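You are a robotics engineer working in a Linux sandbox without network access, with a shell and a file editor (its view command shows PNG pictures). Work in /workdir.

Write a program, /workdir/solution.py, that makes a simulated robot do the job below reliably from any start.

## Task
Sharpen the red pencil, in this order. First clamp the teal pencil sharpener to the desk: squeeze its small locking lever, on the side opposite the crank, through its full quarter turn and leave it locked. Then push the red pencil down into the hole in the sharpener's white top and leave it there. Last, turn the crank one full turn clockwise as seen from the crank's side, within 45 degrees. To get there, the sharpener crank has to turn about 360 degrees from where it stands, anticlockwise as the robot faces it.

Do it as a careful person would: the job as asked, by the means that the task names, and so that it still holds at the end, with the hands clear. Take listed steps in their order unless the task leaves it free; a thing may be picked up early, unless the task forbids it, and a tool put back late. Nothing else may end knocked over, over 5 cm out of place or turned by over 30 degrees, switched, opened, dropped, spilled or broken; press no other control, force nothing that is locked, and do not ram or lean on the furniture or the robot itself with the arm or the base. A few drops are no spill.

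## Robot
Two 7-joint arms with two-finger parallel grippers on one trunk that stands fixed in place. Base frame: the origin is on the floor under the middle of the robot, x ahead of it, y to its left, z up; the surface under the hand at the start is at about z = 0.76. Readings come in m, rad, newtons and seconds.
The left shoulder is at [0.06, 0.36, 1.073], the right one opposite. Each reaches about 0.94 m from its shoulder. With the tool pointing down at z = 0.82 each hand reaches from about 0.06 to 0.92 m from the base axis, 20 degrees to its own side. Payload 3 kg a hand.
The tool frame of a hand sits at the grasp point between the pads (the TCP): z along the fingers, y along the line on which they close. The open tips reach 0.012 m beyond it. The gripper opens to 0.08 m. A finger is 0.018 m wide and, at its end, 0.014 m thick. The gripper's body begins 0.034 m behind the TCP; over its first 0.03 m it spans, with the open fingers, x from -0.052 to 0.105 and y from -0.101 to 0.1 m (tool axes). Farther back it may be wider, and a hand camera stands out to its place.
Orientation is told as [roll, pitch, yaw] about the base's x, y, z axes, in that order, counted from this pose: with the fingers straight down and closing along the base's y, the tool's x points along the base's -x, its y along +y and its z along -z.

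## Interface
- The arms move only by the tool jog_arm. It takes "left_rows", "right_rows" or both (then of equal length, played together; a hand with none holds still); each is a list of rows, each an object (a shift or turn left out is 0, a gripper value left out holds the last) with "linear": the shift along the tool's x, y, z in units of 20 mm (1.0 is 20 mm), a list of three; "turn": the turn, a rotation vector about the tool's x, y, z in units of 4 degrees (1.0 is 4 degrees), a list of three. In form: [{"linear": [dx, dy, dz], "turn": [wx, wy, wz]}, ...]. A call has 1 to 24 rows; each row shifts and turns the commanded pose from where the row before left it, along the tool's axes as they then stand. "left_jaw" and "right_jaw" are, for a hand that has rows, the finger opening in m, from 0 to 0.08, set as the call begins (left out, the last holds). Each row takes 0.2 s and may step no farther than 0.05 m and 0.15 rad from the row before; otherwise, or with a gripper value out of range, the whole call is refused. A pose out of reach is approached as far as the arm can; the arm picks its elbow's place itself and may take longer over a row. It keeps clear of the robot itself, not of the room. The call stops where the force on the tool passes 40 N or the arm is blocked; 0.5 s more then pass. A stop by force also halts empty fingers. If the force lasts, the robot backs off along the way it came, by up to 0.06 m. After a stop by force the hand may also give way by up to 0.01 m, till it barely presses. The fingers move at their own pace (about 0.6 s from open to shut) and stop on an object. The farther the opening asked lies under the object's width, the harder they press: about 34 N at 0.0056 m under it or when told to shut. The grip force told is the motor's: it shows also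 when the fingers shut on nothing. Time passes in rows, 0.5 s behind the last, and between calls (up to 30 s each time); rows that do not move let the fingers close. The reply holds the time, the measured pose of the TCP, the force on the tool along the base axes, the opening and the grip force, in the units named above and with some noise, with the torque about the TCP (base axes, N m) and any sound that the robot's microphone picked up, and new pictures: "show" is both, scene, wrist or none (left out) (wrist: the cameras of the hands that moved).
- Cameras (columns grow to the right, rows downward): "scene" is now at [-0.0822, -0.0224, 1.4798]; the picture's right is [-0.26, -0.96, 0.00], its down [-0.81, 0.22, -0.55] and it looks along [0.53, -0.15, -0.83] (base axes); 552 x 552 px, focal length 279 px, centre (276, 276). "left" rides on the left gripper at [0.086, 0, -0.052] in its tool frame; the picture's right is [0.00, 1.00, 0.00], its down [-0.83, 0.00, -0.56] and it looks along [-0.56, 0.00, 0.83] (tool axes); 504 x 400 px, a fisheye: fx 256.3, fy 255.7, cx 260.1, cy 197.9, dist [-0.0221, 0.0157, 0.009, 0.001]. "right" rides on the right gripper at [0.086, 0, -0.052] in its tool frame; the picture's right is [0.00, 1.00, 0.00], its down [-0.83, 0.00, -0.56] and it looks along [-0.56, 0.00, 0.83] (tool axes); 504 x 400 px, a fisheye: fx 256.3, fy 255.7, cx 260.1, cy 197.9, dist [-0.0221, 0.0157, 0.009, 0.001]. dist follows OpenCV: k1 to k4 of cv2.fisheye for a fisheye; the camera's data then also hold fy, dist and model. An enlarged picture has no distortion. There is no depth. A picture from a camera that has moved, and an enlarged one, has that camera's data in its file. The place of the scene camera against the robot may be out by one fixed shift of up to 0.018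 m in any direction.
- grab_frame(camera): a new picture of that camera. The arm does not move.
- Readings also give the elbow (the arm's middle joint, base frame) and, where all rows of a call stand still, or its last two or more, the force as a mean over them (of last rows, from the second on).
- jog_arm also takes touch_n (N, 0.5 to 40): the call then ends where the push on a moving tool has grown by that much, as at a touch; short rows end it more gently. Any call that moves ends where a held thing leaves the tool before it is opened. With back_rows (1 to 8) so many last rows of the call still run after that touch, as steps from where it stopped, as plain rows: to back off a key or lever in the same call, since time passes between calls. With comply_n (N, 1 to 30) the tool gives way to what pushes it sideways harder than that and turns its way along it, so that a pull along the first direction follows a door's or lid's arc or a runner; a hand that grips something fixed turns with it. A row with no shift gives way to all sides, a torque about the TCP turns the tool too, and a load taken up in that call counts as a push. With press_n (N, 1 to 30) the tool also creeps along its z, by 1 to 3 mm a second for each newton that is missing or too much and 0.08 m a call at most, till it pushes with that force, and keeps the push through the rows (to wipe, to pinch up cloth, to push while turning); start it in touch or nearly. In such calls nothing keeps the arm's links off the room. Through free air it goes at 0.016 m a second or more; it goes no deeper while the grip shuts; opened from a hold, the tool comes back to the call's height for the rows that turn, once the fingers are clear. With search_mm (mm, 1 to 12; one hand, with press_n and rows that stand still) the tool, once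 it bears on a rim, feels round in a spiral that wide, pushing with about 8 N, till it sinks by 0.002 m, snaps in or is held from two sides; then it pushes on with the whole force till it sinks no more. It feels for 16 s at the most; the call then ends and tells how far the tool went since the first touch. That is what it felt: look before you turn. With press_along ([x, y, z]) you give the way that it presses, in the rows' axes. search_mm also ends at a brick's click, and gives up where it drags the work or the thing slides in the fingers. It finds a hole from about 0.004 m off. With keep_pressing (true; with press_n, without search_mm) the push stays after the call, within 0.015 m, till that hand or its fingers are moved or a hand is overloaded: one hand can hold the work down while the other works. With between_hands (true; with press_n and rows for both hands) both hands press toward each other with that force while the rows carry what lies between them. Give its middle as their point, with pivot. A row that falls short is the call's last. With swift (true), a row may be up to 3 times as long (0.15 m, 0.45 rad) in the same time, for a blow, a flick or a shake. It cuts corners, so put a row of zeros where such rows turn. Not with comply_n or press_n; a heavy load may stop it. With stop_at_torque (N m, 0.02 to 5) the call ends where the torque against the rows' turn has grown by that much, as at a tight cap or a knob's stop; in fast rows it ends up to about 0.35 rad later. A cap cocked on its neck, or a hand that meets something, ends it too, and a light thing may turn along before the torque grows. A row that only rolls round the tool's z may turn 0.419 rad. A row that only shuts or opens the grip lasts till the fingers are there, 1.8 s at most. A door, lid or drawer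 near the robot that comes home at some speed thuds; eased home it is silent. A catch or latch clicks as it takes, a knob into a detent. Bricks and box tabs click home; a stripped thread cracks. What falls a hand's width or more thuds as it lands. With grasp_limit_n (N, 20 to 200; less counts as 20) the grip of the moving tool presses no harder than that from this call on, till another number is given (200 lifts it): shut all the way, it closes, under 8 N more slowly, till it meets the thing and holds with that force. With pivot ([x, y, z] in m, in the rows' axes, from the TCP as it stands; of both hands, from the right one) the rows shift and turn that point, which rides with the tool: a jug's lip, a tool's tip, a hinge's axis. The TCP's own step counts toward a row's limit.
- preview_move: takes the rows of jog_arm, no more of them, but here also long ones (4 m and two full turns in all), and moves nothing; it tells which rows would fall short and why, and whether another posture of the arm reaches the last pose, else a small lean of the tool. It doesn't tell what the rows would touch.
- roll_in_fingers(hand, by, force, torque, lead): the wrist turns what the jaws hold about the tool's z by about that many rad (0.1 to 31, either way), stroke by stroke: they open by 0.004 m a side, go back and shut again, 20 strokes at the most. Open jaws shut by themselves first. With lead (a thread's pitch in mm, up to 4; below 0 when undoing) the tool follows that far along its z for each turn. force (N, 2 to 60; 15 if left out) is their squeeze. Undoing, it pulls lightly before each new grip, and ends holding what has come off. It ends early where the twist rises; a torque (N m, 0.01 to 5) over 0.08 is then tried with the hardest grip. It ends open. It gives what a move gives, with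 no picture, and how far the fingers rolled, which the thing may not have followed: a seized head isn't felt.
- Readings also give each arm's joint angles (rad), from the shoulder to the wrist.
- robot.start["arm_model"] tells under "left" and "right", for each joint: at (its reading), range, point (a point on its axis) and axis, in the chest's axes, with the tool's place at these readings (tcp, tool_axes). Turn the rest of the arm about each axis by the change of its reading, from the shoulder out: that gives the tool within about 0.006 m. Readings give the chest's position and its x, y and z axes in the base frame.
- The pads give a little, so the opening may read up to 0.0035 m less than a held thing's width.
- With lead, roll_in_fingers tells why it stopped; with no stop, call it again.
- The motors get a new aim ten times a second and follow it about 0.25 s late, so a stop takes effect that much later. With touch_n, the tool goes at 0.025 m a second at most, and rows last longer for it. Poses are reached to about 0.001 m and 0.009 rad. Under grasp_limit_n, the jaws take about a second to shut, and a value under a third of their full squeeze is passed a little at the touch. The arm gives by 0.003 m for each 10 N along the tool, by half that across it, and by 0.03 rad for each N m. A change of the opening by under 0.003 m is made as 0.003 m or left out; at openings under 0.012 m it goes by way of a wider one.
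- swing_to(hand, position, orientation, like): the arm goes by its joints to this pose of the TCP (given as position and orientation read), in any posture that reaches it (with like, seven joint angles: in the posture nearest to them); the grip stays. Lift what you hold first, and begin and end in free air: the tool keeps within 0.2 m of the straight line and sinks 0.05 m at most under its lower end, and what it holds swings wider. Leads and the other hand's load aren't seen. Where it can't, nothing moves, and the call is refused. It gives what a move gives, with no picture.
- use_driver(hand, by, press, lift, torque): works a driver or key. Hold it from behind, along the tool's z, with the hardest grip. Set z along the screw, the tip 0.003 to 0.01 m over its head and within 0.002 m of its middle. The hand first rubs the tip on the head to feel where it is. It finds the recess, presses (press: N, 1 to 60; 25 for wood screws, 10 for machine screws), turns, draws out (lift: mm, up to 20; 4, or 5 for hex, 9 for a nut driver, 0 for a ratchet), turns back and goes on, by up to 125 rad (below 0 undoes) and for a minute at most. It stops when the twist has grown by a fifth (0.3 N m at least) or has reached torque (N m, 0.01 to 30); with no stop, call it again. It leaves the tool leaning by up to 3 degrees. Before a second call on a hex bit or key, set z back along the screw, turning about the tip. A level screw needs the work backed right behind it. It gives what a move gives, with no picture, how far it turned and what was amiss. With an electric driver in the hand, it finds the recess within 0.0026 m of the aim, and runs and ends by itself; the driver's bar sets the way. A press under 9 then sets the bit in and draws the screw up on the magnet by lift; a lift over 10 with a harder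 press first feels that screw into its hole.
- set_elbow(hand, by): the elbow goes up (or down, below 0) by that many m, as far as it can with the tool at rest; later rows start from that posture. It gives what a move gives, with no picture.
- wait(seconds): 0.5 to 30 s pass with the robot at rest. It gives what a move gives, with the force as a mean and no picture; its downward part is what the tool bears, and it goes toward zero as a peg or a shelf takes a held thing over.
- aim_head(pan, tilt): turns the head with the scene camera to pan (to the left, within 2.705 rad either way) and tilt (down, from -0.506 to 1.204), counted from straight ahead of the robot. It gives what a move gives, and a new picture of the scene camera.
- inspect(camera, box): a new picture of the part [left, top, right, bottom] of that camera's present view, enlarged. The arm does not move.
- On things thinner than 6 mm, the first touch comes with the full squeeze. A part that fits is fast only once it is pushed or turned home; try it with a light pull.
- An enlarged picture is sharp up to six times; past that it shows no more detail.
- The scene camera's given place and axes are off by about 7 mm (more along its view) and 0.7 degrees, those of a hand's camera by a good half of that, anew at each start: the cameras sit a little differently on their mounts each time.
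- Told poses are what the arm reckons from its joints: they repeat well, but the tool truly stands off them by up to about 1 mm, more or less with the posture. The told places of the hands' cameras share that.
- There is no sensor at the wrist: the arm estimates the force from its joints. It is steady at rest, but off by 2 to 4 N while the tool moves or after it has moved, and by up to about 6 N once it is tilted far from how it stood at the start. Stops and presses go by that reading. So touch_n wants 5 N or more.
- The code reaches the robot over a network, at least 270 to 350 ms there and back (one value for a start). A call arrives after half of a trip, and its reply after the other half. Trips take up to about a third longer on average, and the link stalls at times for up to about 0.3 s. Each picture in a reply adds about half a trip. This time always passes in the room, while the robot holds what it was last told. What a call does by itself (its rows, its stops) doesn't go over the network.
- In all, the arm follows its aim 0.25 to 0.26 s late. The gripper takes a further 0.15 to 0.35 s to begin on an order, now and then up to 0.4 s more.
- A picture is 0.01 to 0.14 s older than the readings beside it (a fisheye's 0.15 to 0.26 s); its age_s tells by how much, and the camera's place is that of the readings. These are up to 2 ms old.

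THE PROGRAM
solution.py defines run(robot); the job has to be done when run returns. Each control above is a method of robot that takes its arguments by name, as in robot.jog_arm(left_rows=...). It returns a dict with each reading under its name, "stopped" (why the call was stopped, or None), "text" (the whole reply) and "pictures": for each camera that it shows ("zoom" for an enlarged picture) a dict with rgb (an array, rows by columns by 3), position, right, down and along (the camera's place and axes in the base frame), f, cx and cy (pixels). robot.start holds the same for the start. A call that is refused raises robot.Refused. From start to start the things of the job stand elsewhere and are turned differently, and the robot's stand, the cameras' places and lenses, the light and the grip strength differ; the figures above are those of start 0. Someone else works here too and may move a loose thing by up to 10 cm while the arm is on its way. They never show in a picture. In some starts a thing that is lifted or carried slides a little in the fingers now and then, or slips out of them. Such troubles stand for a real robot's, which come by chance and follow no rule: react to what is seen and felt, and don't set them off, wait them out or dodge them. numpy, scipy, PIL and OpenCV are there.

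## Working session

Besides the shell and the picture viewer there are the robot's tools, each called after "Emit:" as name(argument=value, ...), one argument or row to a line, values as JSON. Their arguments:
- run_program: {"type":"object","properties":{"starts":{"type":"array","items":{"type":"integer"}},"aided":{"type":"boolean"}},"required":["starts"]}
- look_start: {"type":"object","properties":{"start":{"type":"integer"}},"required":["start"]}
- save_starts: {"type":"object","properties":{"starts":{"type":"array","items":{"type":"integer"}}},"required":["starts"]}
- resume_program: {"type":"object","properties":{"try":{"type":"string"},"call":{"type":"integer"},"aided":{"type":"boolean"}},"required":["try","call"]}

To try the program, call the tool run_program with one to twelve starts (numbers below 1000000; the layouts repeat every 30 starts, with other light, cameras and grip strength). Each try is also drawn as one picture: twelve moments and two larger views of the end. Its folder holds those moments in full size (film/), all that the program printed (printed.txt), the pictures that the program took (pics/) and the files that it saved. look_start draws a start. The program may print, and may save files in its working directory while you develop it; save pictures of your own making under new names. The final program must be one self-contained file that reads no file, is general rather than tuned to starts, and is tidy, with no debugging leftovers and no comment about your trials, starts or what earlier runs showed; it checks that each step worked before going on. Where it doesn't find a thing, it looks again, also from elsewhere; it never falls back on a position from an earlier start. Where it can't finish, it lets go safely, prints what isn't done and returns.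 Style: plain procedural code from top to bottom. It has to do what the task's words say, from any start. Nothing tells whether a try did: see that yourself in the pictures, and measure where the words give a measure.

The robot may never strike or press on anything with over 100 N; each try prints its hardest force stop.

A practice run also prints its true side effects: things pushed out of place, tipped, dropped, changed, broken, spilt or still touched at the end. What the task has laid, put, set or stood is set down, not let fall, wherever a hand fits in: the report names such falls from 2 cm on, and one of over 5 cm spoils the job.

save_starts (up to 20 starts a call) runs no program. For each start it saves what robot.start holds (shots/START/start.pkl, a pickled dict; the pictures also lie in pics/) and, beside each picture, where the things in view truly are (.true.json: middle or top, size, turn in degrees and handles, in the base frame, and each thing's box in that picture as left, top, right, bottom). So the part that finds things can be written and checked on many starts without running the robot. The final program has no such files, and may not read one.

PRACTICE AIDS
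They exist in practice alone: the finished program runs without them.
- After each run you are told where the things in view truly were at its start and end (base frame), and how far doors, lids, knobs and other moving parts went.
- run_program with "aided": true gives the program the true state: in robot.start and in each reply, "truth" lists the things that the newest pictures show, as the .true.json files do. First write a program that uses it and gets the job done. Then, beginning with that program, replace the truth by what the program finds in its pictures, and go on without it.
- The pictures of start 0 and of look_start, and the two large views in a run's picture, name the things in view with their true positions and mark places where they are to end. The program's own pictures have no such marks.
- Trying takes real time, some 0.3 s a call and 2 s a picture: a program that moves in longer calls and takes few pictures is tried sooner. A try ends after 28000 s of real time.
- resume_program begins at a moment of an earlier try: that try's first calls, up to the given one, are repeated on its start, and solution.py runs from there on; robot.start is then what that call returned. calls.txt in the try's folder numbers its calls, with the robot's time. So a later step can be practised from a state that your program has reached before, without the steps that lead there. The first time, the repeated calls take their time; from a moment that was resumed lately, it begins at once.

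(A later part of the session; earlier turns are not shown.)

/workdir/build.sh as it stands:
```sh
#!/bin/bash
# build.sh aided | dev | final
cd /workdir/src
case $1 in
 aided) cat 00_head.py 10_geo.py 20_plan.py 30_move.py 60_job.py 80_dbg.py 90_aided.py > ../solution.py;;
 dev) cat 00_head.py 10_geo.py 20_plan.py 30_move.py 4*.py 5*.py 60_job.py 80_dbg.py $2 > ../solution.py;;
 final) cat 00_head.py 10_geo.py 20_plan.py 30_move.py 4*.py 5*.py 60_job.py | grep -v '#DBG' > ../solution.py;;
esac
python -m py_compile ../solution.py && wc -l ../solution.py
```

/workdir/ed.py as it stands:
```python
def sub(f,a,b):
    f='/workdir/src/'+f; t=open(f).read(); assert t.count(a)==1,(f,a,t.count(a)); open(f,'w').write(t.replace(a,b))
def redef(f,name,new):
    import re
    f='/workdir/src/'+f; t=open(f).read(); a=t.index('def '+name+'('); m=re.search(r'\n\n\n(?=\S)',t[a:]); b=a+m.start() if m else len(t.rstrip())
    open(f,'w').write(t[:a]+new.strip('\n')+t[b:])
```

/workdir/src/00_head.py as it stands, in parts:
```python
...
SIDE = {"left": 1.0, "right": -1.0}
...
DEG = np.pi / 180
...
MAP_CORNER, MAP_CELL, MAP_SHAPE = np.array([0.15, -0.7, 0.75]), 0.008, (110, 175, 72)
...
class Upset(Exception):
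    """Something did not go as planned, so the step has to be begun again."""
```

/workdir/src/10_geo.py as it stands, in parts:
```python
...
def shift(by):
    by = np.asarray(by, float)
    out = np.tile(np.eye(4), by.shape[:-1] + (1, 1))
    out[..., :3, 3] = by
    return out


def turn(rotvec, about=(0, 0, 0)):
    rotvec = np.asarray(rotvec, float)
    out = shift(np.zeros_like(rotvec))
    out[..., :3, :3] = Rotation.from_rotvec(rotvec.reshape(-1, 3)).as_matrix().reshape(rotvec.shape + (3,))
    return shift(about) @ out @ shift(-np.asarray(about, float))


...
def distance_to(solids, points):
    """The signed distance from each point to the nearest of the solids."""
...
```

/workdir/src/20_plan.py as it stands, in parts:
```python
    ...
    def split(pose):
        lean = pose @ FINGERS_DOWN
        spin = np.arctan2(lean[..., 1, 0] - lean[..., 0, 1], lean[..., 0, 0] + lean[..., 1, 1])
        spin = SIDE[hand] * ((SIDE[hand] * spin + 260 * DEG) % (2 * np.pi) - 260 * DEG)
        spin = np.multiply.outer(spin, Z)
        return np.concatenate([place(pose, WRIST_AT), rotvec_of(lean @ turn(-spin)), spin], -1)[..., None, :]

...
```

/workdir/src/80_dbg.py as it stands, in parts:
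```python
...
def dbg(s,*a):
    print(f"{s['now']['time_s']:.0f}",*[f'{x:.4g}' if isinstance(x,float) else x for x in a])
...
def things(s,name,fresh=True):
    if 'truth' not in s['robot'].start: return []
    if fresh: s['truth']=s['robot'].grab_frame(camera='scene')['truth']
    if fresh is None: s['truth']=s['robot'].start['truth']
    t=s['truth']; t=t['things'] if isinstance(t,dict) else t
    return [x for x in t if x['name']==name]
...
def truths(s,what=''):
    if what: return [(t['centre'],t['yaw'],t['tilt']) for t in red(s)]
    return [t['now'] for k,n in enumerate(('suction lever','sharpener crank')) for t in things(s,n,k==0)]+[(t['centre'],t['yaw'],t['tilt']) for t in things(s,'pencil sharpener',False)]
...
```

Emit:
run_program(
  starts=[14,2,1,8],
  aided=true,
)

```text
start 14: the program ran to its end; ended at 610 s after 293 calls; force stops 2, the hardest at 40 N; side effects: none; picture: runs/018_start14/film.png
truly, at the start (base frame, m): suction lever middle [0.668, 0.003, 0.803], turned to 0.0 degrees (shut 0.0, open 90.0); coloured pencil middle [0.288, -0.11, 0.763], turned -114.0 degrees; sharpener hole top [0.625, 0.016, 0.845], turned -107.0 degrees; sharpener crank middle [0.575, 0.031, 0.851], turned to 0.0 degrees (shut 0.0, open 360.0); pencil sharpener middle [0.625, 0.016, 0.82], turned -107.0 degrees; scribbled card middle [0.6, 0.26, 0.76], its own corners [[0.544, 0.309, 0.76], [0.583, 0.188, 0.76], [0.656, 0.211, 0.76], [0.617, 0.332, 0.76]], 100% lying open; dial middle [0.74, -0.16, 0.808], turned to 0.0 degrees (shut 0.0, open 355.0); the mystery of the old mill cover middle [0.462, 0.468, 0.804], turned to -0.0 degrees (shut 0.0, open 178.0); rubber stamp middle [0.67, -0.27, 0.799], turned -78.0 degrees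; paperback book middle [0.462, 0.468, 0.799], turned -49.0 degrees; shavings tray middle [0.628, 0.027, 0.789], turned -107.0 degrees; hattie and the kite cover middle [0.46, 0.466, 0.794], turned to -0.0 degrees (shut 0.0, open 178.0); paperback book middle [0.46, 0.466, 0.787], turned -49.0 degrees; paperback book middle [0.46, 0.466, 0.778], turned -49.0 degrees; puzzle club cover middle [0.459, 0.465, 0.775], turned to -0.0 degrees (shut 0.0, open 178.0); reading timer middle [0.74, -0.16, 0.777], turned -90.0 degrees
truly, at the end (base frame, m): suction lever middle [0.629, 0.05, 0.782], turned to 90.0 degrees (shut 0.0, open 90.0); coloured pencil middle [0.588, 0.024, 0.919], turned 32.0 degrees; sharpener hole top [0.587, 0.024, 0.845], turned -83.0 degrees; sharpener crank middle [0.535, 0.021, 0.85], turned to 351.9 degrees (shut 0.0, open 360.0); the mystery of the old mill cover middle [0.462, 0.468, 0.804], turned to -0.0 degrees (shut 0.0, open 178.0); coloured pencil middle [0.45, -0.451, 0.763], turned 90.0 degrees; coloured pencil middle [0.38, -0.501, 0.763], turned 90.0 degrees; paperback book middle [0.462, 0.468, 0.799], turned -49.0 degrees; hattie and the kite cover middle [0.46, 0.466, 0.794], turned to -0.0 degrees (shut 0.0, open 178.0); tied bunch of flowers middle [0.326, 0.658, 0.993], turned 0.0 degrees; paperback book middle [0.46, 0.466, 0.787], turned -49.0 degrees; paperback book middle [0.46, 0.466, 0.778], turned -49.0 degrees; puzzle club cover middle [0.459, 0.465, 0.775], turned to -0.0 degrees (shut 0.0, open 178.0); paperback book middle [0.459, 0.465, 0.772], turned -48.0 degrees; the lilac summer cover middle [0.458, 0.464, 0.769], turned to -0.0 degrees (shut 0.0, open 178.0); paperback book middle [0.457, 0.464, 0.764],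 turned -49.0 degrees
truly, parts that move: suction lever turns from 0 (shut) to 90 (open) degrees: 0 at the start, 0 to 90 on the way, 90 at the end; sharpener crank turns from 0 (shut) to 360 (open) degrees: 0 at the start, -3 to 352.5 on the way, 351.9 at the end; dial turns from 0 (shut) to 355 (open) degrees: 0 at the start, 0 to 0 on the way, 0 at the end; the mystery of the old mill cover turns from 0 (shut) to 178 (open) degrees: -0 at the start, -0 to -0 on the way, -0 at the end; hattie and the kite cover turns from 0 (shut) to 178 (open) degrees: -0 at the start, -0 to -0 on the way, -0 at the end; puzzle club cover turns from 0 (shut) to 178 (open) degrees: -0 at the start, -0 to -0 on the way, -0 at the end; the lilac summer cover turns from 0 (shut) to 178 (open) degrees: -0 at the start, -0 to -0 on the way, -0 at the end; winding key turns from 0 (shut) to 1440 (open) degrees: -0 at the start, -0 to -0 on the way, -0 at the end
.11 0.17 0.22]
440 over hole scene 0.761612 [  1.77 -20.71   0.99] 119.5 119
440 stands [-0.01  0.29 -3.4 ] 0.1157 [([0.588, 0.024, 0.919], 40.0, 90)]
440 crank left True 0.03013 
450 arrived left [ 0.93  0.45 -0.03  1.99 -0.87  1.21 -1.77] [-0.45 -0.59 -0.15]
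457 stroke z[-0.5  -0.57 -0.65] yaw-173 0.001623  0.0135 0.0135 [-2.2, 0.3, 5.0] [90.0, 26.7, ([0.587, 0.024, 0.82], -83.0, 0)]
468 stroke z[-0.5  -0.29 -0.82] yaw-173 0.1526  0.0135 0.0135 [-2.7, 1.1, 5.1] [90.0, 59.8, ([0.587, 0.024, 0.82], -83.0, 0)]
478 stroke z[-0.64 -0.01 -0.77] yaw-173 0.2152  0.0135 0.0135 [1.1, -0.1, 2.9] [90.0, 88.7, ([0.587, 0.024, 0.82], -83.0, 0)]
488 stroke z[-0.64  0.19 -0.74] yaw-173 0.2402  0.0135 0.0135 [-1.1, 1.6, 2.9] [90.0, 118.3, ([0.587, 0.024, 0.82], -83.0, 0)]
497 stroke z[-0.64  0.14 -0.75] yaw-173 0.182  0.0135 0.0135 [-1.3, -0.9, 0.5] [90.0, 149.2, ([0.587, 0.024, 0.82], -83.0, 0)]
506 stroke z[-0.64  0.05 -0.76] yaw-173 0.1459  0.0135 0.0135 [1.3, -2.8, 1.1] [90.0, 176.3, ([0.587, 0.024, 0.82], -83.0, 0)]
514 stroke z[-0.64  0.05 -0.76] yaw-173 0.1098  0.0135 0.0135 [-0.2, -2.5, -3.1] [90.0, 206.7, ([0.587, 0.024, 0.82], -84.0, 0)]
523 stroke z[-0.64  0.14 -0.75] yaw-173 0.1278  0.0135 0.0135 [-0.5, -2.2, -1.1] [90.0, 238.2, ([0.587, 0.024, 0.82], -84.0, 0)]
532 stroke z[-0.64 -0.01 -0.77] yaw-173 0.07311  0.0135 0.0135 [-0.6, -2.2, -1.4] [90.0, 266.9, ([0.587, 0.024, 0.82], -84.0, 0)]
541 stroke z[-0.64 -0.2  -0.74] yaw-173 0.1545  0.0135 0.0135 [-1.4, 0.3, 1.0] [90.0, 297.6, ([0.587, 0.024, 0.82], -84.0, 0)]
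550 stroke z[-0.64 -0.25 -0.72] yaw-173 0.1379  0.0135 0.0135 [-3.0, 3.4, 2.3] [90.0, 326.1, ([0.587, 0.024, 0.82], -83.0, 0)]
559 stroke z[-0.64 -0.5  -0.58] yaw-173 0.002413  0.0135 0.0135 [-2.7, 4.0, 8.4] [90.0, 352.4, ([0.587, 0.024, 0.82], -83.0, 0)]
566 park left [0.09 0.1  0.24 0.54 0.35]
573 swing left [ 0.66 -0.82 -0.4   2.61 -0.3   1.33  0.46] [ 0.2  -0.75 -0.04  2.62 -0.03  1.27  0.18]
584 park left [0.01 0.06 0.12 0.57 0.24]
596 park right [0.05 0.07 0.14 0.44 0.31]
602 swing right [ 0.53 -0.9  -0.57  2.59 -0.44  1.38  0.24] [-0.12 -0.75 -0.06  2.61 -0.04  1.27 -0.15]
604 measured [587.25  24.71] err [ 0.25  0.71 -1.26] lever 93.2 crank 355.5 q [0.68 0.69 0.73 0.77 0.74 0.77] [351.9] [ 1.05  2.01  1.01  3.37 -3.81  3.16]
604 over hole scene 0.76399213 [  1.88 -20.93   1.07] 119 118.5
604 stands [-0.01  0.3  -2.92] 0.1152 [([0.588, 0.024, 0.919], 32.0, 90)]
Done: the sharpener is clamped, the pencil is in and the crank has made its turn.

start 2: the program ran to its end; ended at 541 s after 280 calls; force stops 1, the hardest at 40 N; side effects: none; picture: runs/018_start2/film.png
truly, at the start (base frame, m): suction lever middle [0.631, 0.045, 0.803], turned to 0.0 degrees (shut 0.0, open 90.0); coloured pencil middle [0.328, -0.179, 0.763], turned 156.0 degrees; sharpener hole top [0.637, 0.089, 0.845], turned 173.0 degrees; sharpener crank middle [0.644, 0.141, 0.851], turned to 0.0 degrees (shut 0.0, open 360.0); pencil sharpener middle [0.637, 0.089, 0.82], turned 173.0 degrees; rubber stamp middle [0.67, -0.22, 0.799], turned -78.0 degrees; dial middle [0.74, -0.11, 0.808], turned to 0.0 degrees (shut 0.0, open 355.0); scribbled card middle [0.6, 0.31, 0.76], its own corners [[0.544, 0.359, 0.76], [0.583, 0.238, 0.76], [0.656, 0.261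, 0.76], [0.617, 0.382, 0.76]], 100% lying open; reading timer middle [0.74, -0.11, 0.777], turned -90.0 degrees; reading record card middle [0.56, -0.295, 0.76], turned -90.0 degrees
truly, at the end (base frame, m): suction lever middle [0.658, 0.043, 0.782], turned to 90.0 degrees (shut 0.0, open 90.0); coloured pencil middle [0.637, 0.091, 0.919], turned -16.0 degrees; sharpener hole top [0.642, 0.09, 0.845], turned 175.0 degrees; sharpener crank middle [0.649, 0.141, 0.85], turned to 351.9 degrees (shut 0.0, open 360.0); coloured pencil middle [0.38, -0.451, 0.763], turned 90.0 degrees; coloured pencil middle [0.45, -0.401, 0.763], turned 90.0 degrees; the mystery of the old mill cover middle [0.462, 0.518, 0.804], turned to -0.0 degrees (shut 0.0, open 178.0); paperback book middle [0.462, 0.518, 0.799], turned -49.0 degrees; hattie and the kite cover middle [0.46, 0.516, 0.794], turned to -0.0 degrees (shut 0.0, open 178.0); paperback book middle [0.46, 0.516, 0.787], turned -49.0 degrees; notepad middle [0.56, -0.44, 0.764], turned -88.0 degrees; paperback book middle [0.46, 0.516, 0.778], turned -49.0 degrees; felt board eraser middle [0.555, -0.56, 0.776], turned 8.0 degrees; paperback book middle [0.459, 0.515, 0.772], turned -48.0 degrees; the lilac summer cover middle [0.458, 0.514, 0.769], turned to -0.0 degrees (shut 0.0, open 178.0); paperback book middle [0.457, 0.514, 0.764], turned -49.0 degrees
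truly, parts that move: suction lever turns from 0 (shut) to 90 (open) degrees: 0 at the start, 0 to 90 on the way, 90 at the end; sharpener crank turns from 0 (shut) to 360 (open) degrees: 0 at the start, -0.8 to 352.1 on the way, 351.9 at the end; dial turns from 0 (shut) to 355 (open) degrees: 0 at the start, 0 to 0 on the way, 0 at the end; the mystery of the old mill cover turns from 0 (shut) to 178 (open) degrees: -0 at the start, -0 to -0 on the way, -0 at the end; hattie and the kite cover turns from 0 (shut) to 178 (open) degrees: -0 at the start, -0 to -0 on the way, -0 at the end; puzzle club cover turns from 0 (shut) to 178 (open) degrees: -0 at the start, -0 to -0 on the way, -0 at the end; the lilac summer cover turns from 0 (shut) to 178 (open) degrees: -0 at the start, -0 to -0 on the way, -0 at the end; winding key turns from 0 (shut) to 1440 (open) degrees: -0 at the start, -0 to -0 on the way, -0 at the end
.49 -0.4 ] [ 0.05 -0.76  0.09  2.62  0.06  1.28  0.09]
373 over hole scene 0.81103116 [-1.51  4.81 -0.97] 114.5 114
373 stands [ 0.03 -0.21 -2.12] 0.1109 [([0.638, 0.088, 0.919], 31.0, 94)]
373 crank left True 0 
382 arrived left [-0.01  0.73  0.11  1.52  0.64  1.48  1.54] [ 0.66 -0.12 -0.21]
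390 stroke z[-0.64  0.43 -0.64] yaw85 0.001006  0.0134 0.0135 [3.2, -4.0, 0.4] [90.0, 25.3, ([0.641, 0.09, 0.82], 175.0, 0)]
399 stroke z[-0.64  0.33 -0.69] yaw85 0.02576  0.0134 0.0134 [2.6, -2.0, 0.3] [90.0, 56.7, ([0.641, 0.09, 0.82], 175.0, 0)]
408 stroke z[-0.64 -0.01 -0.77] yaw85 0.02798  0.0134 0.0135 [-1.6, -1.5, 4.2] [90.0, 86.5, ([0.641, 0.09, 0.82], 175.0, 0)]
418 stroke z[-0.64  0.19 -0.74] yaw85 0.2404  0.0134 0.0135 [-4.8, -0.1, 0.8] [90.0, 117.5, ([0.642, 0.09, 0.82], 175.0, 0)]
427 stroke z[-0.64  0.14 -0.75] yaw85 0.1852  0.0134 0.0134 [-4.1, -0.8, 2.0] [90.0, 147.3, ([0.642, 0.09, 0.82], 174.0, 0)]
436 stroke z[-0.64  0.05 -0.76] yaw85 0.1441  0.0135 0.0135 [-4.3, -0.3, 1.9] [90.0, 179.9, ([0.642, 0.09, 0.82], 174.0, 0)]
445 stroke z[-0.64  0.05 -0.76] yaw85 0.1083  0.0135 0.0135 [-1.7, -2.3, -2.3] [90.0, 208.8, ([0.642, 0.09, 0.82], 174.0, 0)]
455 stroke z[-0.64  0.14 -0.75] yaw85 0.127  0.0135 0.0134 [0.4, 0.0, -3.1] [90.0, 239.3, ([0.642, 0.09, 0.82], 174.0, 0)]
465 stroke z[-0.64 -0.01 -0.77] yaw85 0.07422  0.0135 0.0135 [0.5, -0.3, -0.3] [90.0, 268.7, ([0.642, 0.09, 0.82], 174.0, 0)]
474 stroke z[-0.64 -0.2  -0.74] yaw85 0.1425  0.0134 0.0134 [-1.9, 0.4, 0.1] [90.0, 297.9, ([0.642, 0.09, 0.82], 174.0, 0)]
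484 stroke z[-0.64 -0.25 -0.72] yaw85 0.1355  0.0134 0.0134 [1.0, -0.6, 2.2] [90.0, 326.6, ([0.642, 0.09, 0.82], 175.0, 0)]
492 stroke z[-0.64 -0.5  -0.58] yaw85 0.00216  0.0134 0.0133 [2.1, -0.6, 6.5] [90.0, 352.0, ([0.642, 0.09, 0.82], 175.0, 0)]
499 park left [0.13 0.12 0.2  0.45 0.55]
503 swing left [-0.51 -0.89  0.53  2.6   0.41  1.37 -0.25] [ 0.09 -0.75  0.05  2.62  0.04  1.28  0.12]
514 park left [0.01 0.06 0.11 0.36 0.22]
526 park right [0.02 0.06 0.11 0.23 0.36]
532 swing right [ 0.3  -0.81 -0.4   2.6  -0.29  1.32  0.09] [-0.14 -0.75 -0.03  2.62 -0.02  1.27 -0.16]
534 measured [642.33  89.79] err [ 0.33 -0.21 -1.36] lever 84.3 crank 356.1 q [0.77 0.81 0.81 0.82 0.83 0.78] [90.0, 351.9] [ 3.39  0.79  2.48 -1.83 -5.   -1.04]
534 over hole scene 0.805447 [-1.59  5.08 -1.01] 111.5 111
534 stands [-0.11  0.86 -2.04] 0.1079 [([0.637, 0.091, 0.919], -16.0, 93)]
Done: the sharpener is clamped, the pencil is in and the crank has made its turn.

start 1: the program ran to its end; ended at 342 s after 149 calls; force stops 3, the hardest at 66 N; side effects: none; picture: runs/018_start1/film.png
truly, at the start (base frame, m): coloured pencil middle [0.415, -0.289, 0.763], turned -111.0 degrees; sharpener hole top [0.636, -0.126, 0.845], turned -79.0 degrees; sharpener crank middle [0.585, -0.136, 0.851], turned to 0.0 degrees (shut 0.0, open 360.0); pencil sharpener middle [0.636, -0.126, 0.82], turned -79.0 degrees; reading record card middle [0.56, -0.345, 0.76], turned -90.0 degrees; rubber stamp middle [0.67, -0.27, 0.799], turned -78.0 degrees; shavings tray middle [0.634, -0.115, 0.789], turned -79.0 degrees; coloured pencil middle [0.45, -0.451, 0.763], turned 90.0 degrees; dial middle [0.74, -0.16, 0.808], turned to 0.0 degrees (shut 0.0, open 355.0);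 notepad middle [0.56, -0.49, 0.764], turned -88.0 degrees
truly, at the end (base frame, m): suction lever middle [0.633, -0.058, 0.782], turned to 90.0 degrees (shut 0.0, open 90.0); coloured pencil middle [0.415, -0.289, 0.763], turned -111.0 degrees; sharpener hole top [0.607, -0.1, 0.845], turned -57.0 degrees; sharpener crank middle [0.564, -0.129, 0.851], turned to -0.3 degrees (shut 0.0, open 360.0); the mystery of the old mill cover middle [0.462, 0.468, 0.804], turned to -0.0 degrees (shut 0.0, open 178.0); coloured pencil middle [0.45, -0.451, 0.763], turned 90.0 degrees; coloured pencil middle [0.38, -0.501, 0.763], turned 90.0 degrees; paperback book middle [0.462, 0.468, 0.799], turned -49.0 degrees; hattie and the kite cover middle [0.46, 0.466, 0.794], turned to -0.0 degrees (shut 0.0, open 178.0); tied bunch of flowers middle [0.326, 0.658, 0.993], turned 0.0 degrees; paperback book middle [0.46, 0.466, 0.787], turned -49.0 degrees; paperback book middle [0.46, 0.466, 0.778], turned -49.0 degrees; puzzle club cover middle [0.459, 0.465, 0.775], turned to -0.0 degrees (shut 0.0, open 178.0); paperback book middle [0.459, 0.465, 0.772], turned -48.0 degrees; the lilac summer cover middle [0.458, 0.464, 0.769], turned to -0.0 degrees (shut 0.0, open 178.0); paperback book middle [0.457, 0.464, 0.764], turned -49.0 degrees
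truly, parts that move: sharpener crank turns from 0 (shut) to 360 (open) degrees: 0 at the start, -0.3 to 0 on the way, -0.3 at the end; dial turns from 0 (shut) to 355 (open) degrees: 0 at the start, 0 to 0 on the way, 0 at the end; the mystery of the old mill cover turns from 0 (shut) to 178 (open) degrees: -0 at the start, -0 to -0 on the way, -0 at the end; hattie and the kite cover turns from 0 (shut) to 178 (open) degrees: -0 at the start, -0 to -0 on the way, -0 at the end; puzzle club cover turns from 0 (shut) to 178 (open) degrees: -0 at the start, -0 to -0 on the way, -0 at the end; the lilac summer cover turns from 0 (shut) to 178 (open) degrees: -0 at the start, -0 to -0 on the way, -0 at the end; winding key turns from 0 (shut) to 1440 (open) degrees: -0 at the start, -0 to -0 on the way, -0 at the end; suction lever turns from 0 (shut) to 90 (open) degrees: 0 at the start, 0 to 90 on the way, 90 at the end
41  0.45 -0.05 -0.55] [-0.24 -0.3   0.64]
198 stayed 0.70615584 [-0.07 -0.37 -0.35]
201 stayed 0.70590657 [-0.13 -0.86 -0.97]
206 cap 0.0572 41.1
208 push 0.7692 desk0.3 arm0.2 z[ 0.53  0.29 -0.8 ] yaw-147 [ 0.47  1.01  0.03  1.12  0.7   1.14 -2.54]
217 arrived left [ 0.45  1.01  0.06  1.12  0.67  1.13 -2.53] [ 0.92  0.33 -0.16]
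225 pushed 2.2 [1.4, -0.3, 5.9] [ 0.27 -0.31  2.86] [-0.0, ([0.611, -0.099, 0.82], -57.0, 0)]
225 press 3.7 3.225
226 press 3.6 2.315
228 press 3.2 1.375
229 press 5.8 1.235
230 press 7.9 1.145
231 stopped left stopped in row 1 (right hand): the force on the tool passed its limit at 66 N (the readings are from after the stop); the commanded pose is now the measured one [-1.4, 2.0, 3.8]
231 pressed False [-1.4, 2.0, 3.8] [ 0.17 -0.11  0.76] [-0.0, ([0.609, -0.1, 0.82], -57.0, 0)]
235 park left [0.01 0.06 0.11 0.16 1.97]
246 park right [0.11 0.1  0.18 0.57 0.58]
259 park left [0.01 0.06 0.11 0.19 0.21]
265 swing left [ 0.6  -0.81 -0.36  2.61 -0.26  1.32  0.42] [ 0.19 -0.75 -0.03  2.62 -0.02  1.27  0.18]
276 park right [0.04 0.06 0.13 0.64 0.34]
279 measured [ 610.16 -100.56] err [ 1.16 -0.56 -0.64] lever 88.82 crank 1.087 q [0.62 0.57 0.62 0.74 0.67 0.63] [90.0, -0.0] [ 4.31  2.32  3.07 -0.36 -1.26 -0.12]
279 lever 1.201 left 0.4695 z[-0.5   0.   -0.87] yaw32
294 arrived right [ 0.33  0.26  0.2   2.39  0.7  -0.02 -0.76] [-0.82  0.42  0.54]
294 stayed 0.7014923 [-0.01 -0.54 -0.41]
296 stayed 0.7033791 [-0.13 -0.95 -1.06]
302 cap 0.0572 41
304 push 0.7726 desk0.3 arm0.2 z[ 0.53  0.29 -0.8 ] yaw-148 [ 0.47  1.    0.03  1.13  0.7   1.13 -2.54]
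313 arrived left [ 0.44  1.    0.07  1.14  0.67  1.12 -2.53] [-1.14  0.17 -1.86]
320 stopped left stopped in row 21 (right hand): the force on the tool passed its limit at 40 N (the readings are from after the stop); the commanded pose is now the measured one [0.9, 2.0, 1.2]
Setback: the lever's push was stopped
322 park left [0.01 0.14 0.11 0.16 2.32]
327 stopped left stopped in row 20 (right hand): the force on the tool passed its limit at 40 N (the readings are from after the stop); the commanded pose is now the measured one [-1.6, 0.8, 2.8]
Not done: clamping the sharpener, putting the pencil in, turning the crank (the left arm was stopped on its way: stopped in row 20 (right hand): the force on the tool passed its limit at 40 N (the readings are from after the stop); the commanded pose is now the measured one).
329 park left [0.01 0.06 0.11 0.16 0.21]
337 park right [0.12 0.1  0.19 0.59 0.6 ]

start 8: the program ran to its end; ended at 513 s after 251 calls; force stops 0; side effects: none; picture: runs/018_start8/film.png
truly, at the start (base frame, m): suction lever middle [0.616, 0.003, 0.803], turned to 0.0 degrees (shut 0.0, open 90.0); coloured pencil middle [0.381, -0.026, 0.763], turned -28.0 degrees; sharpener hole top [0.623, -0.041, 0.845], turned 9.0 degrees; sharpener crank middle [0.631, -0.092, 0.851], turned to 0.0 degrees (shut 0.0, open 360.0); scribbled card middle [0.6, 0.31, 0.76], its own corners [[0.544, 0.359, 0.76], [0.583, 0.238, 0.76], [0.656, 0.261, 0.76], [0.617, 0.382, 0.76]], 100% lying open; pencil sharpener middle [0.623, -0.041, 0.82], turned 9.0 degrees; shavings tray middle [0.612, -0.043, 0.789], turned 9.0 degrees; reading record card middle [0.56, -0.295, 0.76], turned -90.0 degrees; coloured pencil middle [0.45, -0.401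, 0.763], turned 90.0 degrees; rubber stamp middle [0.67, -0.22, 0.799], turned -78.0 degrees; notepad middle [0.56, -0.44, 0.764], turned -88.0 degrees; the mystery of the old mill cover middle [0.462, 0.518, 0.804], turned to -0.0 degrees (shut 0.0, open 178.0); paperback book middle [0.462, 0.518, 0.799], turned -49.0 degrees; hattie and the kite cover middle [0.46, 0.516, 0.794], turned to -0.0 degrees (shut 0.0, open 178.0); paperback book middle [0.46, 0.516, 0.787], turned -49.0 degrees; coloured pencil middle [0.38, -0.451, 0.763], turned 90.0 degrees
truly, at the end (base frame, m): suction lever middle [0.588, 0.033, 0.782], turned to 90.0 degrees (shut 0.0, open 90.0); coloured pencil middle [0.599, -0.021, 0.919], turned 91.0 degrees; sharpener hole top [0.599, -0.016, 0.845], turned -12.0 degrees; sharpener crank middle [0.587, -0.066, 0.85], turned to 356.0 degrees (shut 0.0, open 360.0); coloured pencil middle [0.38, -0.451, 0.763], turned 90.0 degrees; coloured pencil middle [0.45, -0.401, 0.763], turned 90.0 degrees; the mystery of the old mill cover middle [0.462, 0.518, 0.804], turned to -0.0 degrees (shut 0.0, open 178.0); paperback book middle [0.462, 0.518, 0.799], turned -49.0 degrees; hattie and the kite cover middle [0.46, 0.516, 0.794], turned to -0.0 degrees (shut 0.0, open 178.0); paperback book middle [0.46, 0.516, 0.787], turned -49.0 degrees; notepad middle [0.56, -0.44, 0.764], turned -88.0 degrees; paperback book middle [0.46, 0.516, 0.778], turned -49.0 degrees; paperback book middle [0.459, 0.515, 0.772], turned -48.0 degrees; felt board eraser middle [0.555, -0.56, 0.776], turned 8.0 degrees; the lilac summer cover middle [0.458, 0.514, 0.769], turned to -0.0 degrees (shut 0.0, open 178.0); paperback book middle [0.457, 0.514, 0.764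], turned -49.0 degrees
truly, parts that move: suction lever turns from 0 (shut) to 90 (open) degrees: 0 at the start, 0 to 90 on the way, 90 at the end; sharpener crank turns from 0 (shut) to 360 (open) degrees: 0 at the start, -0.6 to 356 on the way, 356 at the end; the mystery of the old mill cover turns from 0 (shut) to 178 (open) degrees: -0 at the start, -0 to -0 on the way, -0 at the end; hattie and the kite cover turns from 0 (shut) to 178 (open) degrees: -0 at the start, -0 to -0 on the way, -0 at the end; puzzle club cover turns from 0 (shut) to 178 (open) degrees: -0 at the start, -0 to -0 on the way, -0 at the end; the lilac summer cover turns from 0 (shut) to 178 (open) degrees: -0 at the start, -0 to -0 on the way, -0 at the end; winding key turns from 0 (shut) to 1440 (open) degrees: -0 at the start, -0 to -0 on the way, -0 at the end; music box lid turns from 0 (shut) to 100 (open) degrees: -0 at the start, -0 to -0 on the way, -0 at the end
t [-0.2, -1.1, -0.9]
333 in 0.03452 [-0.2, -1.1, -0.9] [([0.599, -0.017, 0.921], 85.0, 89)]
336 in 0.03812 [0.1, 0.9, 11.2] [([0.598, -0.018, 0.919], 87.0, 88)]
341 park left [0.01 0.06 0.11 0.17 0.21]
346 over hole scene 0.57234204 [ 2.72 -9.09  2.94] 116 115.5
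346 stands [-0.   -0.17 -1.98] 0.1122 [([0.598, -0.018, 0.919], 80.0, 88)]
346 crank right False 0.001195 
354 arrived right [ 0.65  0.37 -0.26  2.05  0.48  0.84 -1.26] [-0.51 -0.56 -0.29]
363 stroke z[-0.17 -0.19 -0.97] yaw77 0.001139  0.0132 0.0132 [-2.7, -0.1, 0.4] [90.0, 28.3, ([0.599, -0.016, 0.82], -12.0, 0)]
373 stroke z[-0.17  0.18 -0.97] yaw77 0.1544  0.0132 0.0132 [0.3, 1.7, 0.0] [90.0, 56.9, ([0.599, -0.016, 0.82], -12.0, 0)]
383 stroke z[-0.17  0.48 -0.86] yaw77 0.325  0.0132 0.0132 [-2.7, 4.5, -0.7] [90.0, 87.3, ([0.599, -0.016, 0.82], -12.0, 0)]
393 stroke z[-0.41  0.45 -0.79] yaw77 1.113 lim0.5 room0.4 0.0135 0.0135 [1.5, 0.7, -3.0] [90.0, 117.3, ([0.599, -0.016, 0.82], -12.0, 0)]
402 stroke z[-0.41  0.4  -0.82] yaw77 1.01 lim0.5 room0.4 0.0135 0.0135 [5.5, 3.3, -2.4] [90.0, 147.3, ([0.599, -0.016, 0.82], -13.0, 0)]
411 stroke z[-0.41  0.3  -0.86] yaw77 0.2097  0.0135 0.0135 [3.5, 0.6, -2.9] [90.0, 176.9, ([0.599, -0.016, 0.82], -13.0, 0)]
420 stroke z[-0.41  0.06 -0.91] yaw77 0.09684  0.0135 0.0135 [2.8, -1.2, -1.9] [90.0, 205.9, ([0.599, -0.016, 0.82], -13.0, 0)]
428 stroke z[-0.41 -0.07 -0.91] yaw77 0.03521  0.0135 0.0135 [1.8, -0.1, -4.9] [90.0, 236.9, ([0.599, -0.016, 0.82], -13.0, 0)]
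438 stroke z[-0.41 -0.01 -0.91] yaw77 0.1289  0.0132 0.0132 [1.8, -0.7, -6.7] [90.0, 265.9, ([0.599, -0.016, 0.82], -13.0, 0)]
448 stroke z[-0.29 -0.25 -0.92] yaw77 0.1449  0.0132 0.0132 [-0.4, -0.6, -1.6] [90.0, 295.7, ([0.599, -0.016, 0.82], -13.0, 0)]
458 stroke z[-0.29 -0.32 -0.9 ] yaw77 0.1332  0.0132 0.0132 [-3.8, 0.3, -0.7] [90.0, 323.4, ([0.599, -0.016, 0.82], -13.0, 0)]
467 stroke z[-0.29 -0.42 -0.86] yaw77 0.1378  0.0132 0.0132 [-2.9, 0.8, 5.3] [90.0, 356.0, ([0.599, -0.016, 0.82], -12.0, 0)]
474 park right [0.01 0.06 0.11 0.16 0.21]
488 park left [0.01 0.06 0.11 0.32 0.22]
500 park right [0.04 0.06 0.14 0.47 0.31]
506 measured [599.87 -15.5 ] err [ 0.87  0.5  -0.69] lever 88.28 crank 357 q [0.72 0.67 0.63 0.74 0.73 0.67] [90.0, 356.0] [ 0.21  1.6   0.99 -1.36 -2.65 -0.59]
506 over hole scene 0.57780635 [ 2.77 -8.92  3.  ] 117 116.5
506 stands [ 0.    0.19 -2.26] 0.1133 [([0.599, -0.021, 0.919], 91.0, 84)]
Done: the sharpener is clamped, the pencil is in and the crank has made its turn.
```

```bash
cd /workdir && for n in 14 2 8; do cut -c1-170 runs/018_start$n/printed.txt | grep -v ' park \| stroke \| swing \| pick \|over hole\|arrived\|stands' | awk '/ crank left| crank right/{exit} {print}' ; echo; done
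```

```text
53 spot [627.21  19.49] [0.76 0.75 0.72 0.12 0.78 0.83]
87 measured [625.57  16.28] err [0.57 0.28 0.53] lever 1.475 crank -0.7296 q [0.71 0.75 0.75 0.81 0.81 0.84] [0.0] [ 0.34  1.93  1.01  3.86 -4.15  2.28]
87 places [4.28 1.99 3.34 1.8  2.12 3.81 1.66 2.69 4.58 2.23]
87 move left 0.7232 z[-0.26 -0.   -0.97] yaw164
132 stayed 0.6858884 [-0.43 -1.61 -0.03]
134 stayed 0.67780375 [-0.13 -1.8  -0.18]
139 cap 0.0572 27.8
142 moved [-0.9, -0.4, -1.7] [0.0, -0.0, ([0.589, 0.02, 0.82], -85.0, 0)]
184 measured [588.91  19.75] err [-0.09  0.75  0.27] lever 0.6453 crank -0.798 q [0.71 0.74 0.77 0.81 0.79 0.81] [0.0, 0.0] [ 1.15  1.81  0.7   3.27 -3.86  3.03]
184 lever 1.573 left 0.4975 z[-0.5   0.   -0.87] yaw5
199 stayed 0.8323199 [ 0.62 -0.8   0.78]
201 stayed 0.83429223 [ 0.23 -0.36  0.33]
207 cap 0.0572 28.3
209 push 1.209 desk0.3 arm0.7 z[ 0.53  0.29 -0.8 ] yaw-175 [ 0.37  1.    0.03  1.1   0.51  1.45 -2.92]
225 pushed -0.5 [-1.3, -9.8, 6.0] [ 0.24 -3.35  4.36] [82.8, 0.0, ([0.588, 0.024, 0.82], -83.0, 0)]
225 press 6.5 5.005
227 press 6.7 4.325
228 stopped left stopped in row 1 (right hand): the force on the tool passed its limit at 40 N (the readings are from after the stop); the commanded pose is now the measu
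228 pressed False [-2.9, -3.3, 0.8] [ 0.64 -2.25  2.76] [86.7, 0.0, ([0.587, 0.024, 0.82], -83.0, 0)]
279 measured [587.55  24.44] err [0.55 0.44 0.08] lever 90.34 crank -0.1882 q [0.73 0.75 0.77 0.81 0.8  0.79] [86.9, 0.0] [ 1.14  1.71  0.44  3.32 -3.84  3.73]
279 lever 1.386 left 0.4905 z[-0.5   0.   -0.87] yaw7
293 stayed 0.83793336 [ 0.46 -0.81  0.51]
296 stayed 0.8207064 [ 0.31 -0.71  0.38]
302 cap 0.0572 27.8
304 push 1.015 desk0.3 arm0.6 z[ 0.53  0.29 -0.8 ] yaw-173 [ 0.36  0.96  0.03  1.16  0.52  1.42 -2.92]
320 pushed 0.5 [-3.3, -3.1, 3.3] [ 0.8  -0.52  2.76] [87.1, 0.0, ([0.587, 0.024, 0.82], -83.0, 0)]
320 press 2.8 3.035
322 press 3.1 2.365
323 press 5.1 1.665
324 stopped left stopped in row 1 (right hand): the force on the tool passed its limit at 40 N (the readings are from after the stop); the commanded pose is now the measu
324 pressed False [-3.2, -2.8, -0.1] [1.2  0.08 0.26] [90.0, 0.0, ([0.587, 0.024, 0.82], -83.0, 0)]
371 measured [587.65  24.31] err [0.65 0.31 0.24] lever 90.44 crank -0.6996 q [0.72 0.74 0.77 0.8  0.79 0.81] [90.0, 0.0] [ 0.75  1.82  0.79  3.51 -4.15  2.99]
371 guess scene 54.34108 [ 293.5  -114.75]
382 close right 0 33.943283 [-1.62 -0.49  0.48] [(132.5, np.float64(132.0)), -33.94328308105469]
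396 hover [-1.43  0.68  0.04] [(131.5, np.float64(131.0)), -20.0174560546875]
398 hover [-3.3   0.73  0.12] [(131.5, np.float64(131.0)), -21.319747924804688]
402 down [-0.  -0.1  0.1]
406 picked 0.0065
408 insert 0  z[ 0.46  0.89 -0.  ] yaw70
418 held scene [-0.06 -0.8   0.5   0.82  0.  ] model [ 0.2  -0.04  3.68  0.39  0.  ]
421 held scene [-0.13  0.15  0.23  0.33 -1.  ] model [-0.19  0.    0.4   0.47 -1.  ]
427 stopped left stopped in row 14 (left hand): the force on the tool changed by as much as was asked; the commanded pose now lies on the row's line, as far along as the 
427 in 0.03511 [-2.3, -4.0, 1.1] [([0.588, 0.024, 0.919], 50.0, 90)]
430 in 0.03521 [-3.3, -4.2, 11.3] [([0.588, 0.024, 0.919], 54.0, 90)]

55 spot [633.77  95.84] [0.83 0.74 0.82 0.   0.83 0.85]
89 measured [637.53  88.86] err [ 0.53 -0.14 -0.28] lever 0.2546 crank -0.004746 q [0.81 0.85 0.84 0.84 0.84 0.82] [0.0, 0.0] [ 3.93  0.44  1.17 -2.73 -5.01  0.75]
89 places [-0.1]
89 lever 1.328 right 0.6461 z[-0.71  0.   -0.71] yaw-97
107 stayed 0.6336944 [-1.95 -1.17  3.5 ]
110 stayed 0.59672934 [-1.99 -0.53  2.73]
115 cap 0.0573 31.1
117 push 0.8533 shp0.2 desk0.2 arm0.4 z[ 0.53 -0.   -0.85] yaw83 [ 0.55  0.56  0.04  1.94  1.02  0.47 -1.75]
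131 pushed -0.1 [-3.6, -0.7, 8.7] [0.4  0.39 3.46] [85.0, -0.0, ([0.642, 0.09, 0.82], 175.0, 0)]
131 press 8.8 4.342
132 press 9.4 4.102
134 press 10.4 3.202
134 press 11.1 1.872
136 press 12.2 1.582
137 press 12.6 1.522
138 press 16.4 2.202
139 stopped right stopped in row 1 (right hand): the force on the tool passed its limit at 40 N (the readings are from after the stop); the commanded pose is now the meas
139 pressed True [-2.9, 0.5, 3.8] [ 1.8  -0.31  0.66] [90.0, -0.0, ([0.642, 0.09, 0.82], 175.0, 0)]
191 measured [642.11  90.31] err [ 0.11  0.31 -0.34] lever 89.08 crank -0.01299 q [0.8  0.83 0.84 0.88 0.86 0.82] [90.0, -0.0] [ 3.85  0.89  2.39 -1.84 -4.6  -0.97]
191 guess scene 44.38825 [ 338.5  -180.75]
202 close right 0 86.52919 [-2.27  0.18 -0.43] [(136.0, np.float64(135.5)), 86.52919006347656]
217 hover [-0.73  0.72 -0.01] [(132.0, np.float64(131.5)), 48.95513153076172]
220 hover [-2.1   0.28 -0.09] [(133.0, np.float64(132.5)), 28.716968536376953]
224 down [-0.12  0.23 -0.2 ]
228 picked 0.0065
229 insert 0  z[-0.97  0.25 -0.  ] yaw70
232 stopped left stopped in row 11 (left hand): the held thing left the tool; the commanded pose is now the measured one [0.1, -0.2, 1.4]
Setback: the left arm was stopped on its way: stopped in row 11 (left hand): the held thing left the tool; the commanded pose is now the measured one
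255 guess scene 30.458984 [ 391.   -180.75]
260 close right 0 110.33774 [-1.44  0.23  0.38] [(136.5, np.float64(136.0)), -110.33773803710938]
274 hover [0.16 0.39 0.68] [(131.5, np.float64(131.0)), -72.57550048828125]
277 hover [-0.69  0.09  0.79] [(131.0, np.float64(130.5)), -56.13165283203125]
280 down [ 0.26 -0.29 -0.6 ]
284 picked 0.0065
286 insert 0  z[-0.97  0.25 -0.  ] yaw70
    290.2 heard: thud
290 stopped left stopped in row 17 (left hand): the held thing left the tool; the commanded pose is now the measured one [-0.3, -1.6, 0.7]
Setback: the left arm was stopped on its way: stopped in row 17 (left hand): the held thing left the tool; the commanded pose is now the measured one
311 guess scene 34.2623 [532.   -98.25]
317 close right 0 84.68913 [0.82 0.14 0.01] [(136.5, np.float64(136.0)), -84.68913269042969]
329 hover [-0.18 -0.15  0.35] [(132.0, np.float64(131.5)), -53.849220275878906]
332 hover [-0.42 -0.18  0.54] [(133.5, np.float64(133.0)), -65.0505142211914]
335 down [-0.13 -0.65 -0.2 ]
339 picked 0.0065
341 insert 0  z[-0.97  0.25 -0.  ] yaw70
349 held scene [-0.12  1.18  1.36  0.25  0.  ] model [-0.6  -0.16  0.8   0.1   0.  ]
352 held scene [0.25 0.87 1.38 0.23 0.  ] model [0.18 0.69 0.76 0.24 0.  ]
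358 stopped left stopped in row 14 (left hand): the force on the tool changed by as much as was asked; the commanded pose now lies on the row's line, as far along as the 
358 in 0.03395 [-0.4, -2.8, 0.1] [([0.642, 0.089, 0.921], 85.0, 91)]
360 in 0.03635 [-1.8, -2.2, 13.2] [([0.642, 0.089, 0.919], 72.0, 91)]

56 spot [625.61 -41.16] [0.34 0.65 0.66 0.82 0.65 0.7 ]
90 measured [623.9  -40.51] err [ 0.9   0.49 -0.78] lever 0.3491 crank -0.1674 q [0.77 0.75 0.66 0.74 0.73 0.71] [0.0, 0.0] [ 0.78  1.68  0.07 -1.67 -2.84 -0.45]
90 places [2.42 1.53 3.61 3.58 1.8  3.67 4.17 3.17 3.86 4.81]
90 move left 0.7233 z[ 0.26  0.   -0.97] yaw-82
132 stayed 0.69804394 [ 0.5  -1.28  1.19]
134 stayed 0.76071554 [ 0.48 -1.21  1.36]
140 cap 0.0572 23.4
143 moved [-0.1, -2.1, -2.2] [-0.0, 0.0, ([0.598, -0.015, 0.82], -13.0, 0)]
185 measured [598.38 -14.62] err [ 0.38  0.38 -0.24] lever -0.402 crank -0.43 q [0.74 0.73 0.66 0.79 0.77 0.7 ] [0.0, -0.0] [ 0.71  1.63  0.69 -1.32 -2.76 -0.74]
185 lever 1.018 left 0.6637 z[-0.71  0.   -0.71] yaw77
199 stayed 0.8020451 [-0.61  0.05 -0.19]
202 stayed 0.70254314 [-0.99 -0.04 -0.76]
207 cap 0.0572 23.5
209 push 0.4316 arm0.3 z[ 0.51  0.16 -0.84] yaw-119 [ 0.41  0.57  0.03  1.91  0.96  0.59 -2.53]
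224 pushed -1.3 [5.2, 0.7, 3.7] [3.07 1.02 4.56] [82.4, 0.0, ([0.599, -0.016, 0.82], -13.0, 0)]
224 press 5 5.061
225 press 6.9 4.051
226 press 6.9 3.051
227 press 7.4 1.401
228 press 7.7 1.031
229 press 8.2 -0.5189
231 press 10.3 -0.7089
232 press 12.8 -0.5589
233 press 15.2 -0.3189
234 press 17.4 -0.09887
234 pressed True [0.4, 2.4, 16.1] [ 2.17  1.02 -1.84] [90.0, 0.0, ([0.599, -0.016, 0.82], -13.0, 0)]
280 measured [599.54 -15.24] err [0.54 0.76 0.32] lever 87.1 crank -0.8149 q [0.75 0.72 0.67 0.79 0.78 0.69] [90.0, -0.6] [ 0.68  1.68  0.64 -1.34 -2.74 -0.76]
280 guess scene 33.742855 [376.   -30.75]
291 close left 0 65.31654 [-0.55  0.23 -0.86] [(129.5, np.float64(129.0)), -65.31654357910156]
303 hover [-0.47  0.86 -0.81] [(130.5, np.float64(130.0)), -32.814476013183594]
306 hover [-1.27  1.08 -0.78] [(130.5, np.float64(130.0)), -42.3095703125]
309 down [ 0.27  0.2  -0.2 ]
313 picked 0.0067
315 insert 0  z[ 0.99 -0.13 -0.  ] yaw70
323 held scene [ 1.77  2.57 -0.13  0.57  0.  ] model [1.06 0.58 0.67 0.39 0.  ]
326 held scene [0.82 1.96 0.8  0.26 1.  ] model [0.89 2.15 0.03 0.24 1.  ]
333 stopped left stopped in row 14 (left hand): the force on the tool changed by as much as was asked; the commanded pose now lies on the row's line, as far along as the 
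333 in 0.03452 [-0.2, -1.1, -0.9] [([0.599, -0.017, 0.921], 85.0, 89)]
336 in 0.03812 [0.1, 0.9, 11.2] [([0.598, -0.018, 0.919], 87.0, 88)]
```

```bash
cd /workdir && python - <<'E'
from ed import *
redef('80_dbg.py','sounds','''
def sounds(s,reply):
    for l in reply['text'].split('\\n'):
        if any(w in l.lower() for w in('sound','click','thud','heard')): print('   ',reply['time_s'],l)
    if 'left_position' in reply:
        with open('trace.txt','a') as f:
            print(reply['time_s'],*[f"| {np.array(reply[h+'_position'])*1000} {np.degrees(reply[h+'_orientation']).round(1)} F{reply[h+'_contact_force']} T{reply[h+'_ft_torque']} w{reply[h+'_grip_width']} J{reply[h+'_joint angles']}" for h in SIDE],'|',reply['stopped'],file=f)
''')
E
cat > src/92_clamp.py <<'E'
def seg(P,a,b):
    a=np.array(a);b=np.array(b);t=np.clip((P-a)@(b-a)/((b-a)@(b-a)),0,1);return np.linalg.norm(P-a-t[...,None]*(b-a),axis=-1)
def true_room(P):
    def cyl(x,y,r,top): return distance_to([((x,y,0.76),(r,r,top-0.76),2)],P)
    return np.minimum.reduce([cyl(.74,-.16,.032,.823),cyl(.67,-.27,.03,.838),cyl(.86,-.18,.06,.792),cyl(.9,.12,.085,.785),seg(P,(.9,.12,.78),(.912,.163,1.03))-.012,seg(P,(.912,.163,1.03),(.83,-.05,1.19))-.01,
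        seg(P,(.826,-.055,1.19),(.82,-.08,1.13))-.035, distance_to([((.82,-.095,1.10),(.072,.072,.025),2)],P),cyl(.462,.468,.12,.806),cyl(.7,-.6,.09,.87),cyl(.93,-.28,.05,.95),0.96-P[...,0]])
def survey(s):
    c=things(s,'scribbled card',None)
    off=np.array(c[0]['centre'])-[0.6,0.26,0.76] if c else np.array(things(s,'rubber stamp',False)[0]['centre'])-[0.67,-0.27,0.799]
    G=np.stack(np.meshgrid(*[np.arange(n) for n in MAP_SHAPE],indexing='ij'),-1).astype(np.float32)*MAP_CELL+MAP_CORNER+MAP_CELL/2
    s['room']=true_room(G-off); measure_sharpener(s); s['home']=s['sharpener']
def measure_sharpener(s):
    t=things(s,'pencil sharpener')[0]
    s['sharpener']=shift([*t['centre'][:2],0.76])@turn((t['yaw']-90)*DEG*Z)
    for t in things(s,'suction lever',False): s['lever']=t['now']*DEG
    dbg(s,'true',truths(s))
def check_sharpener(s,hand): pass
def insert_pencil(s): raise Upset('end')
E
./build.sh dev 92_clamp.py
```

```text
1346 ../solution.py
```

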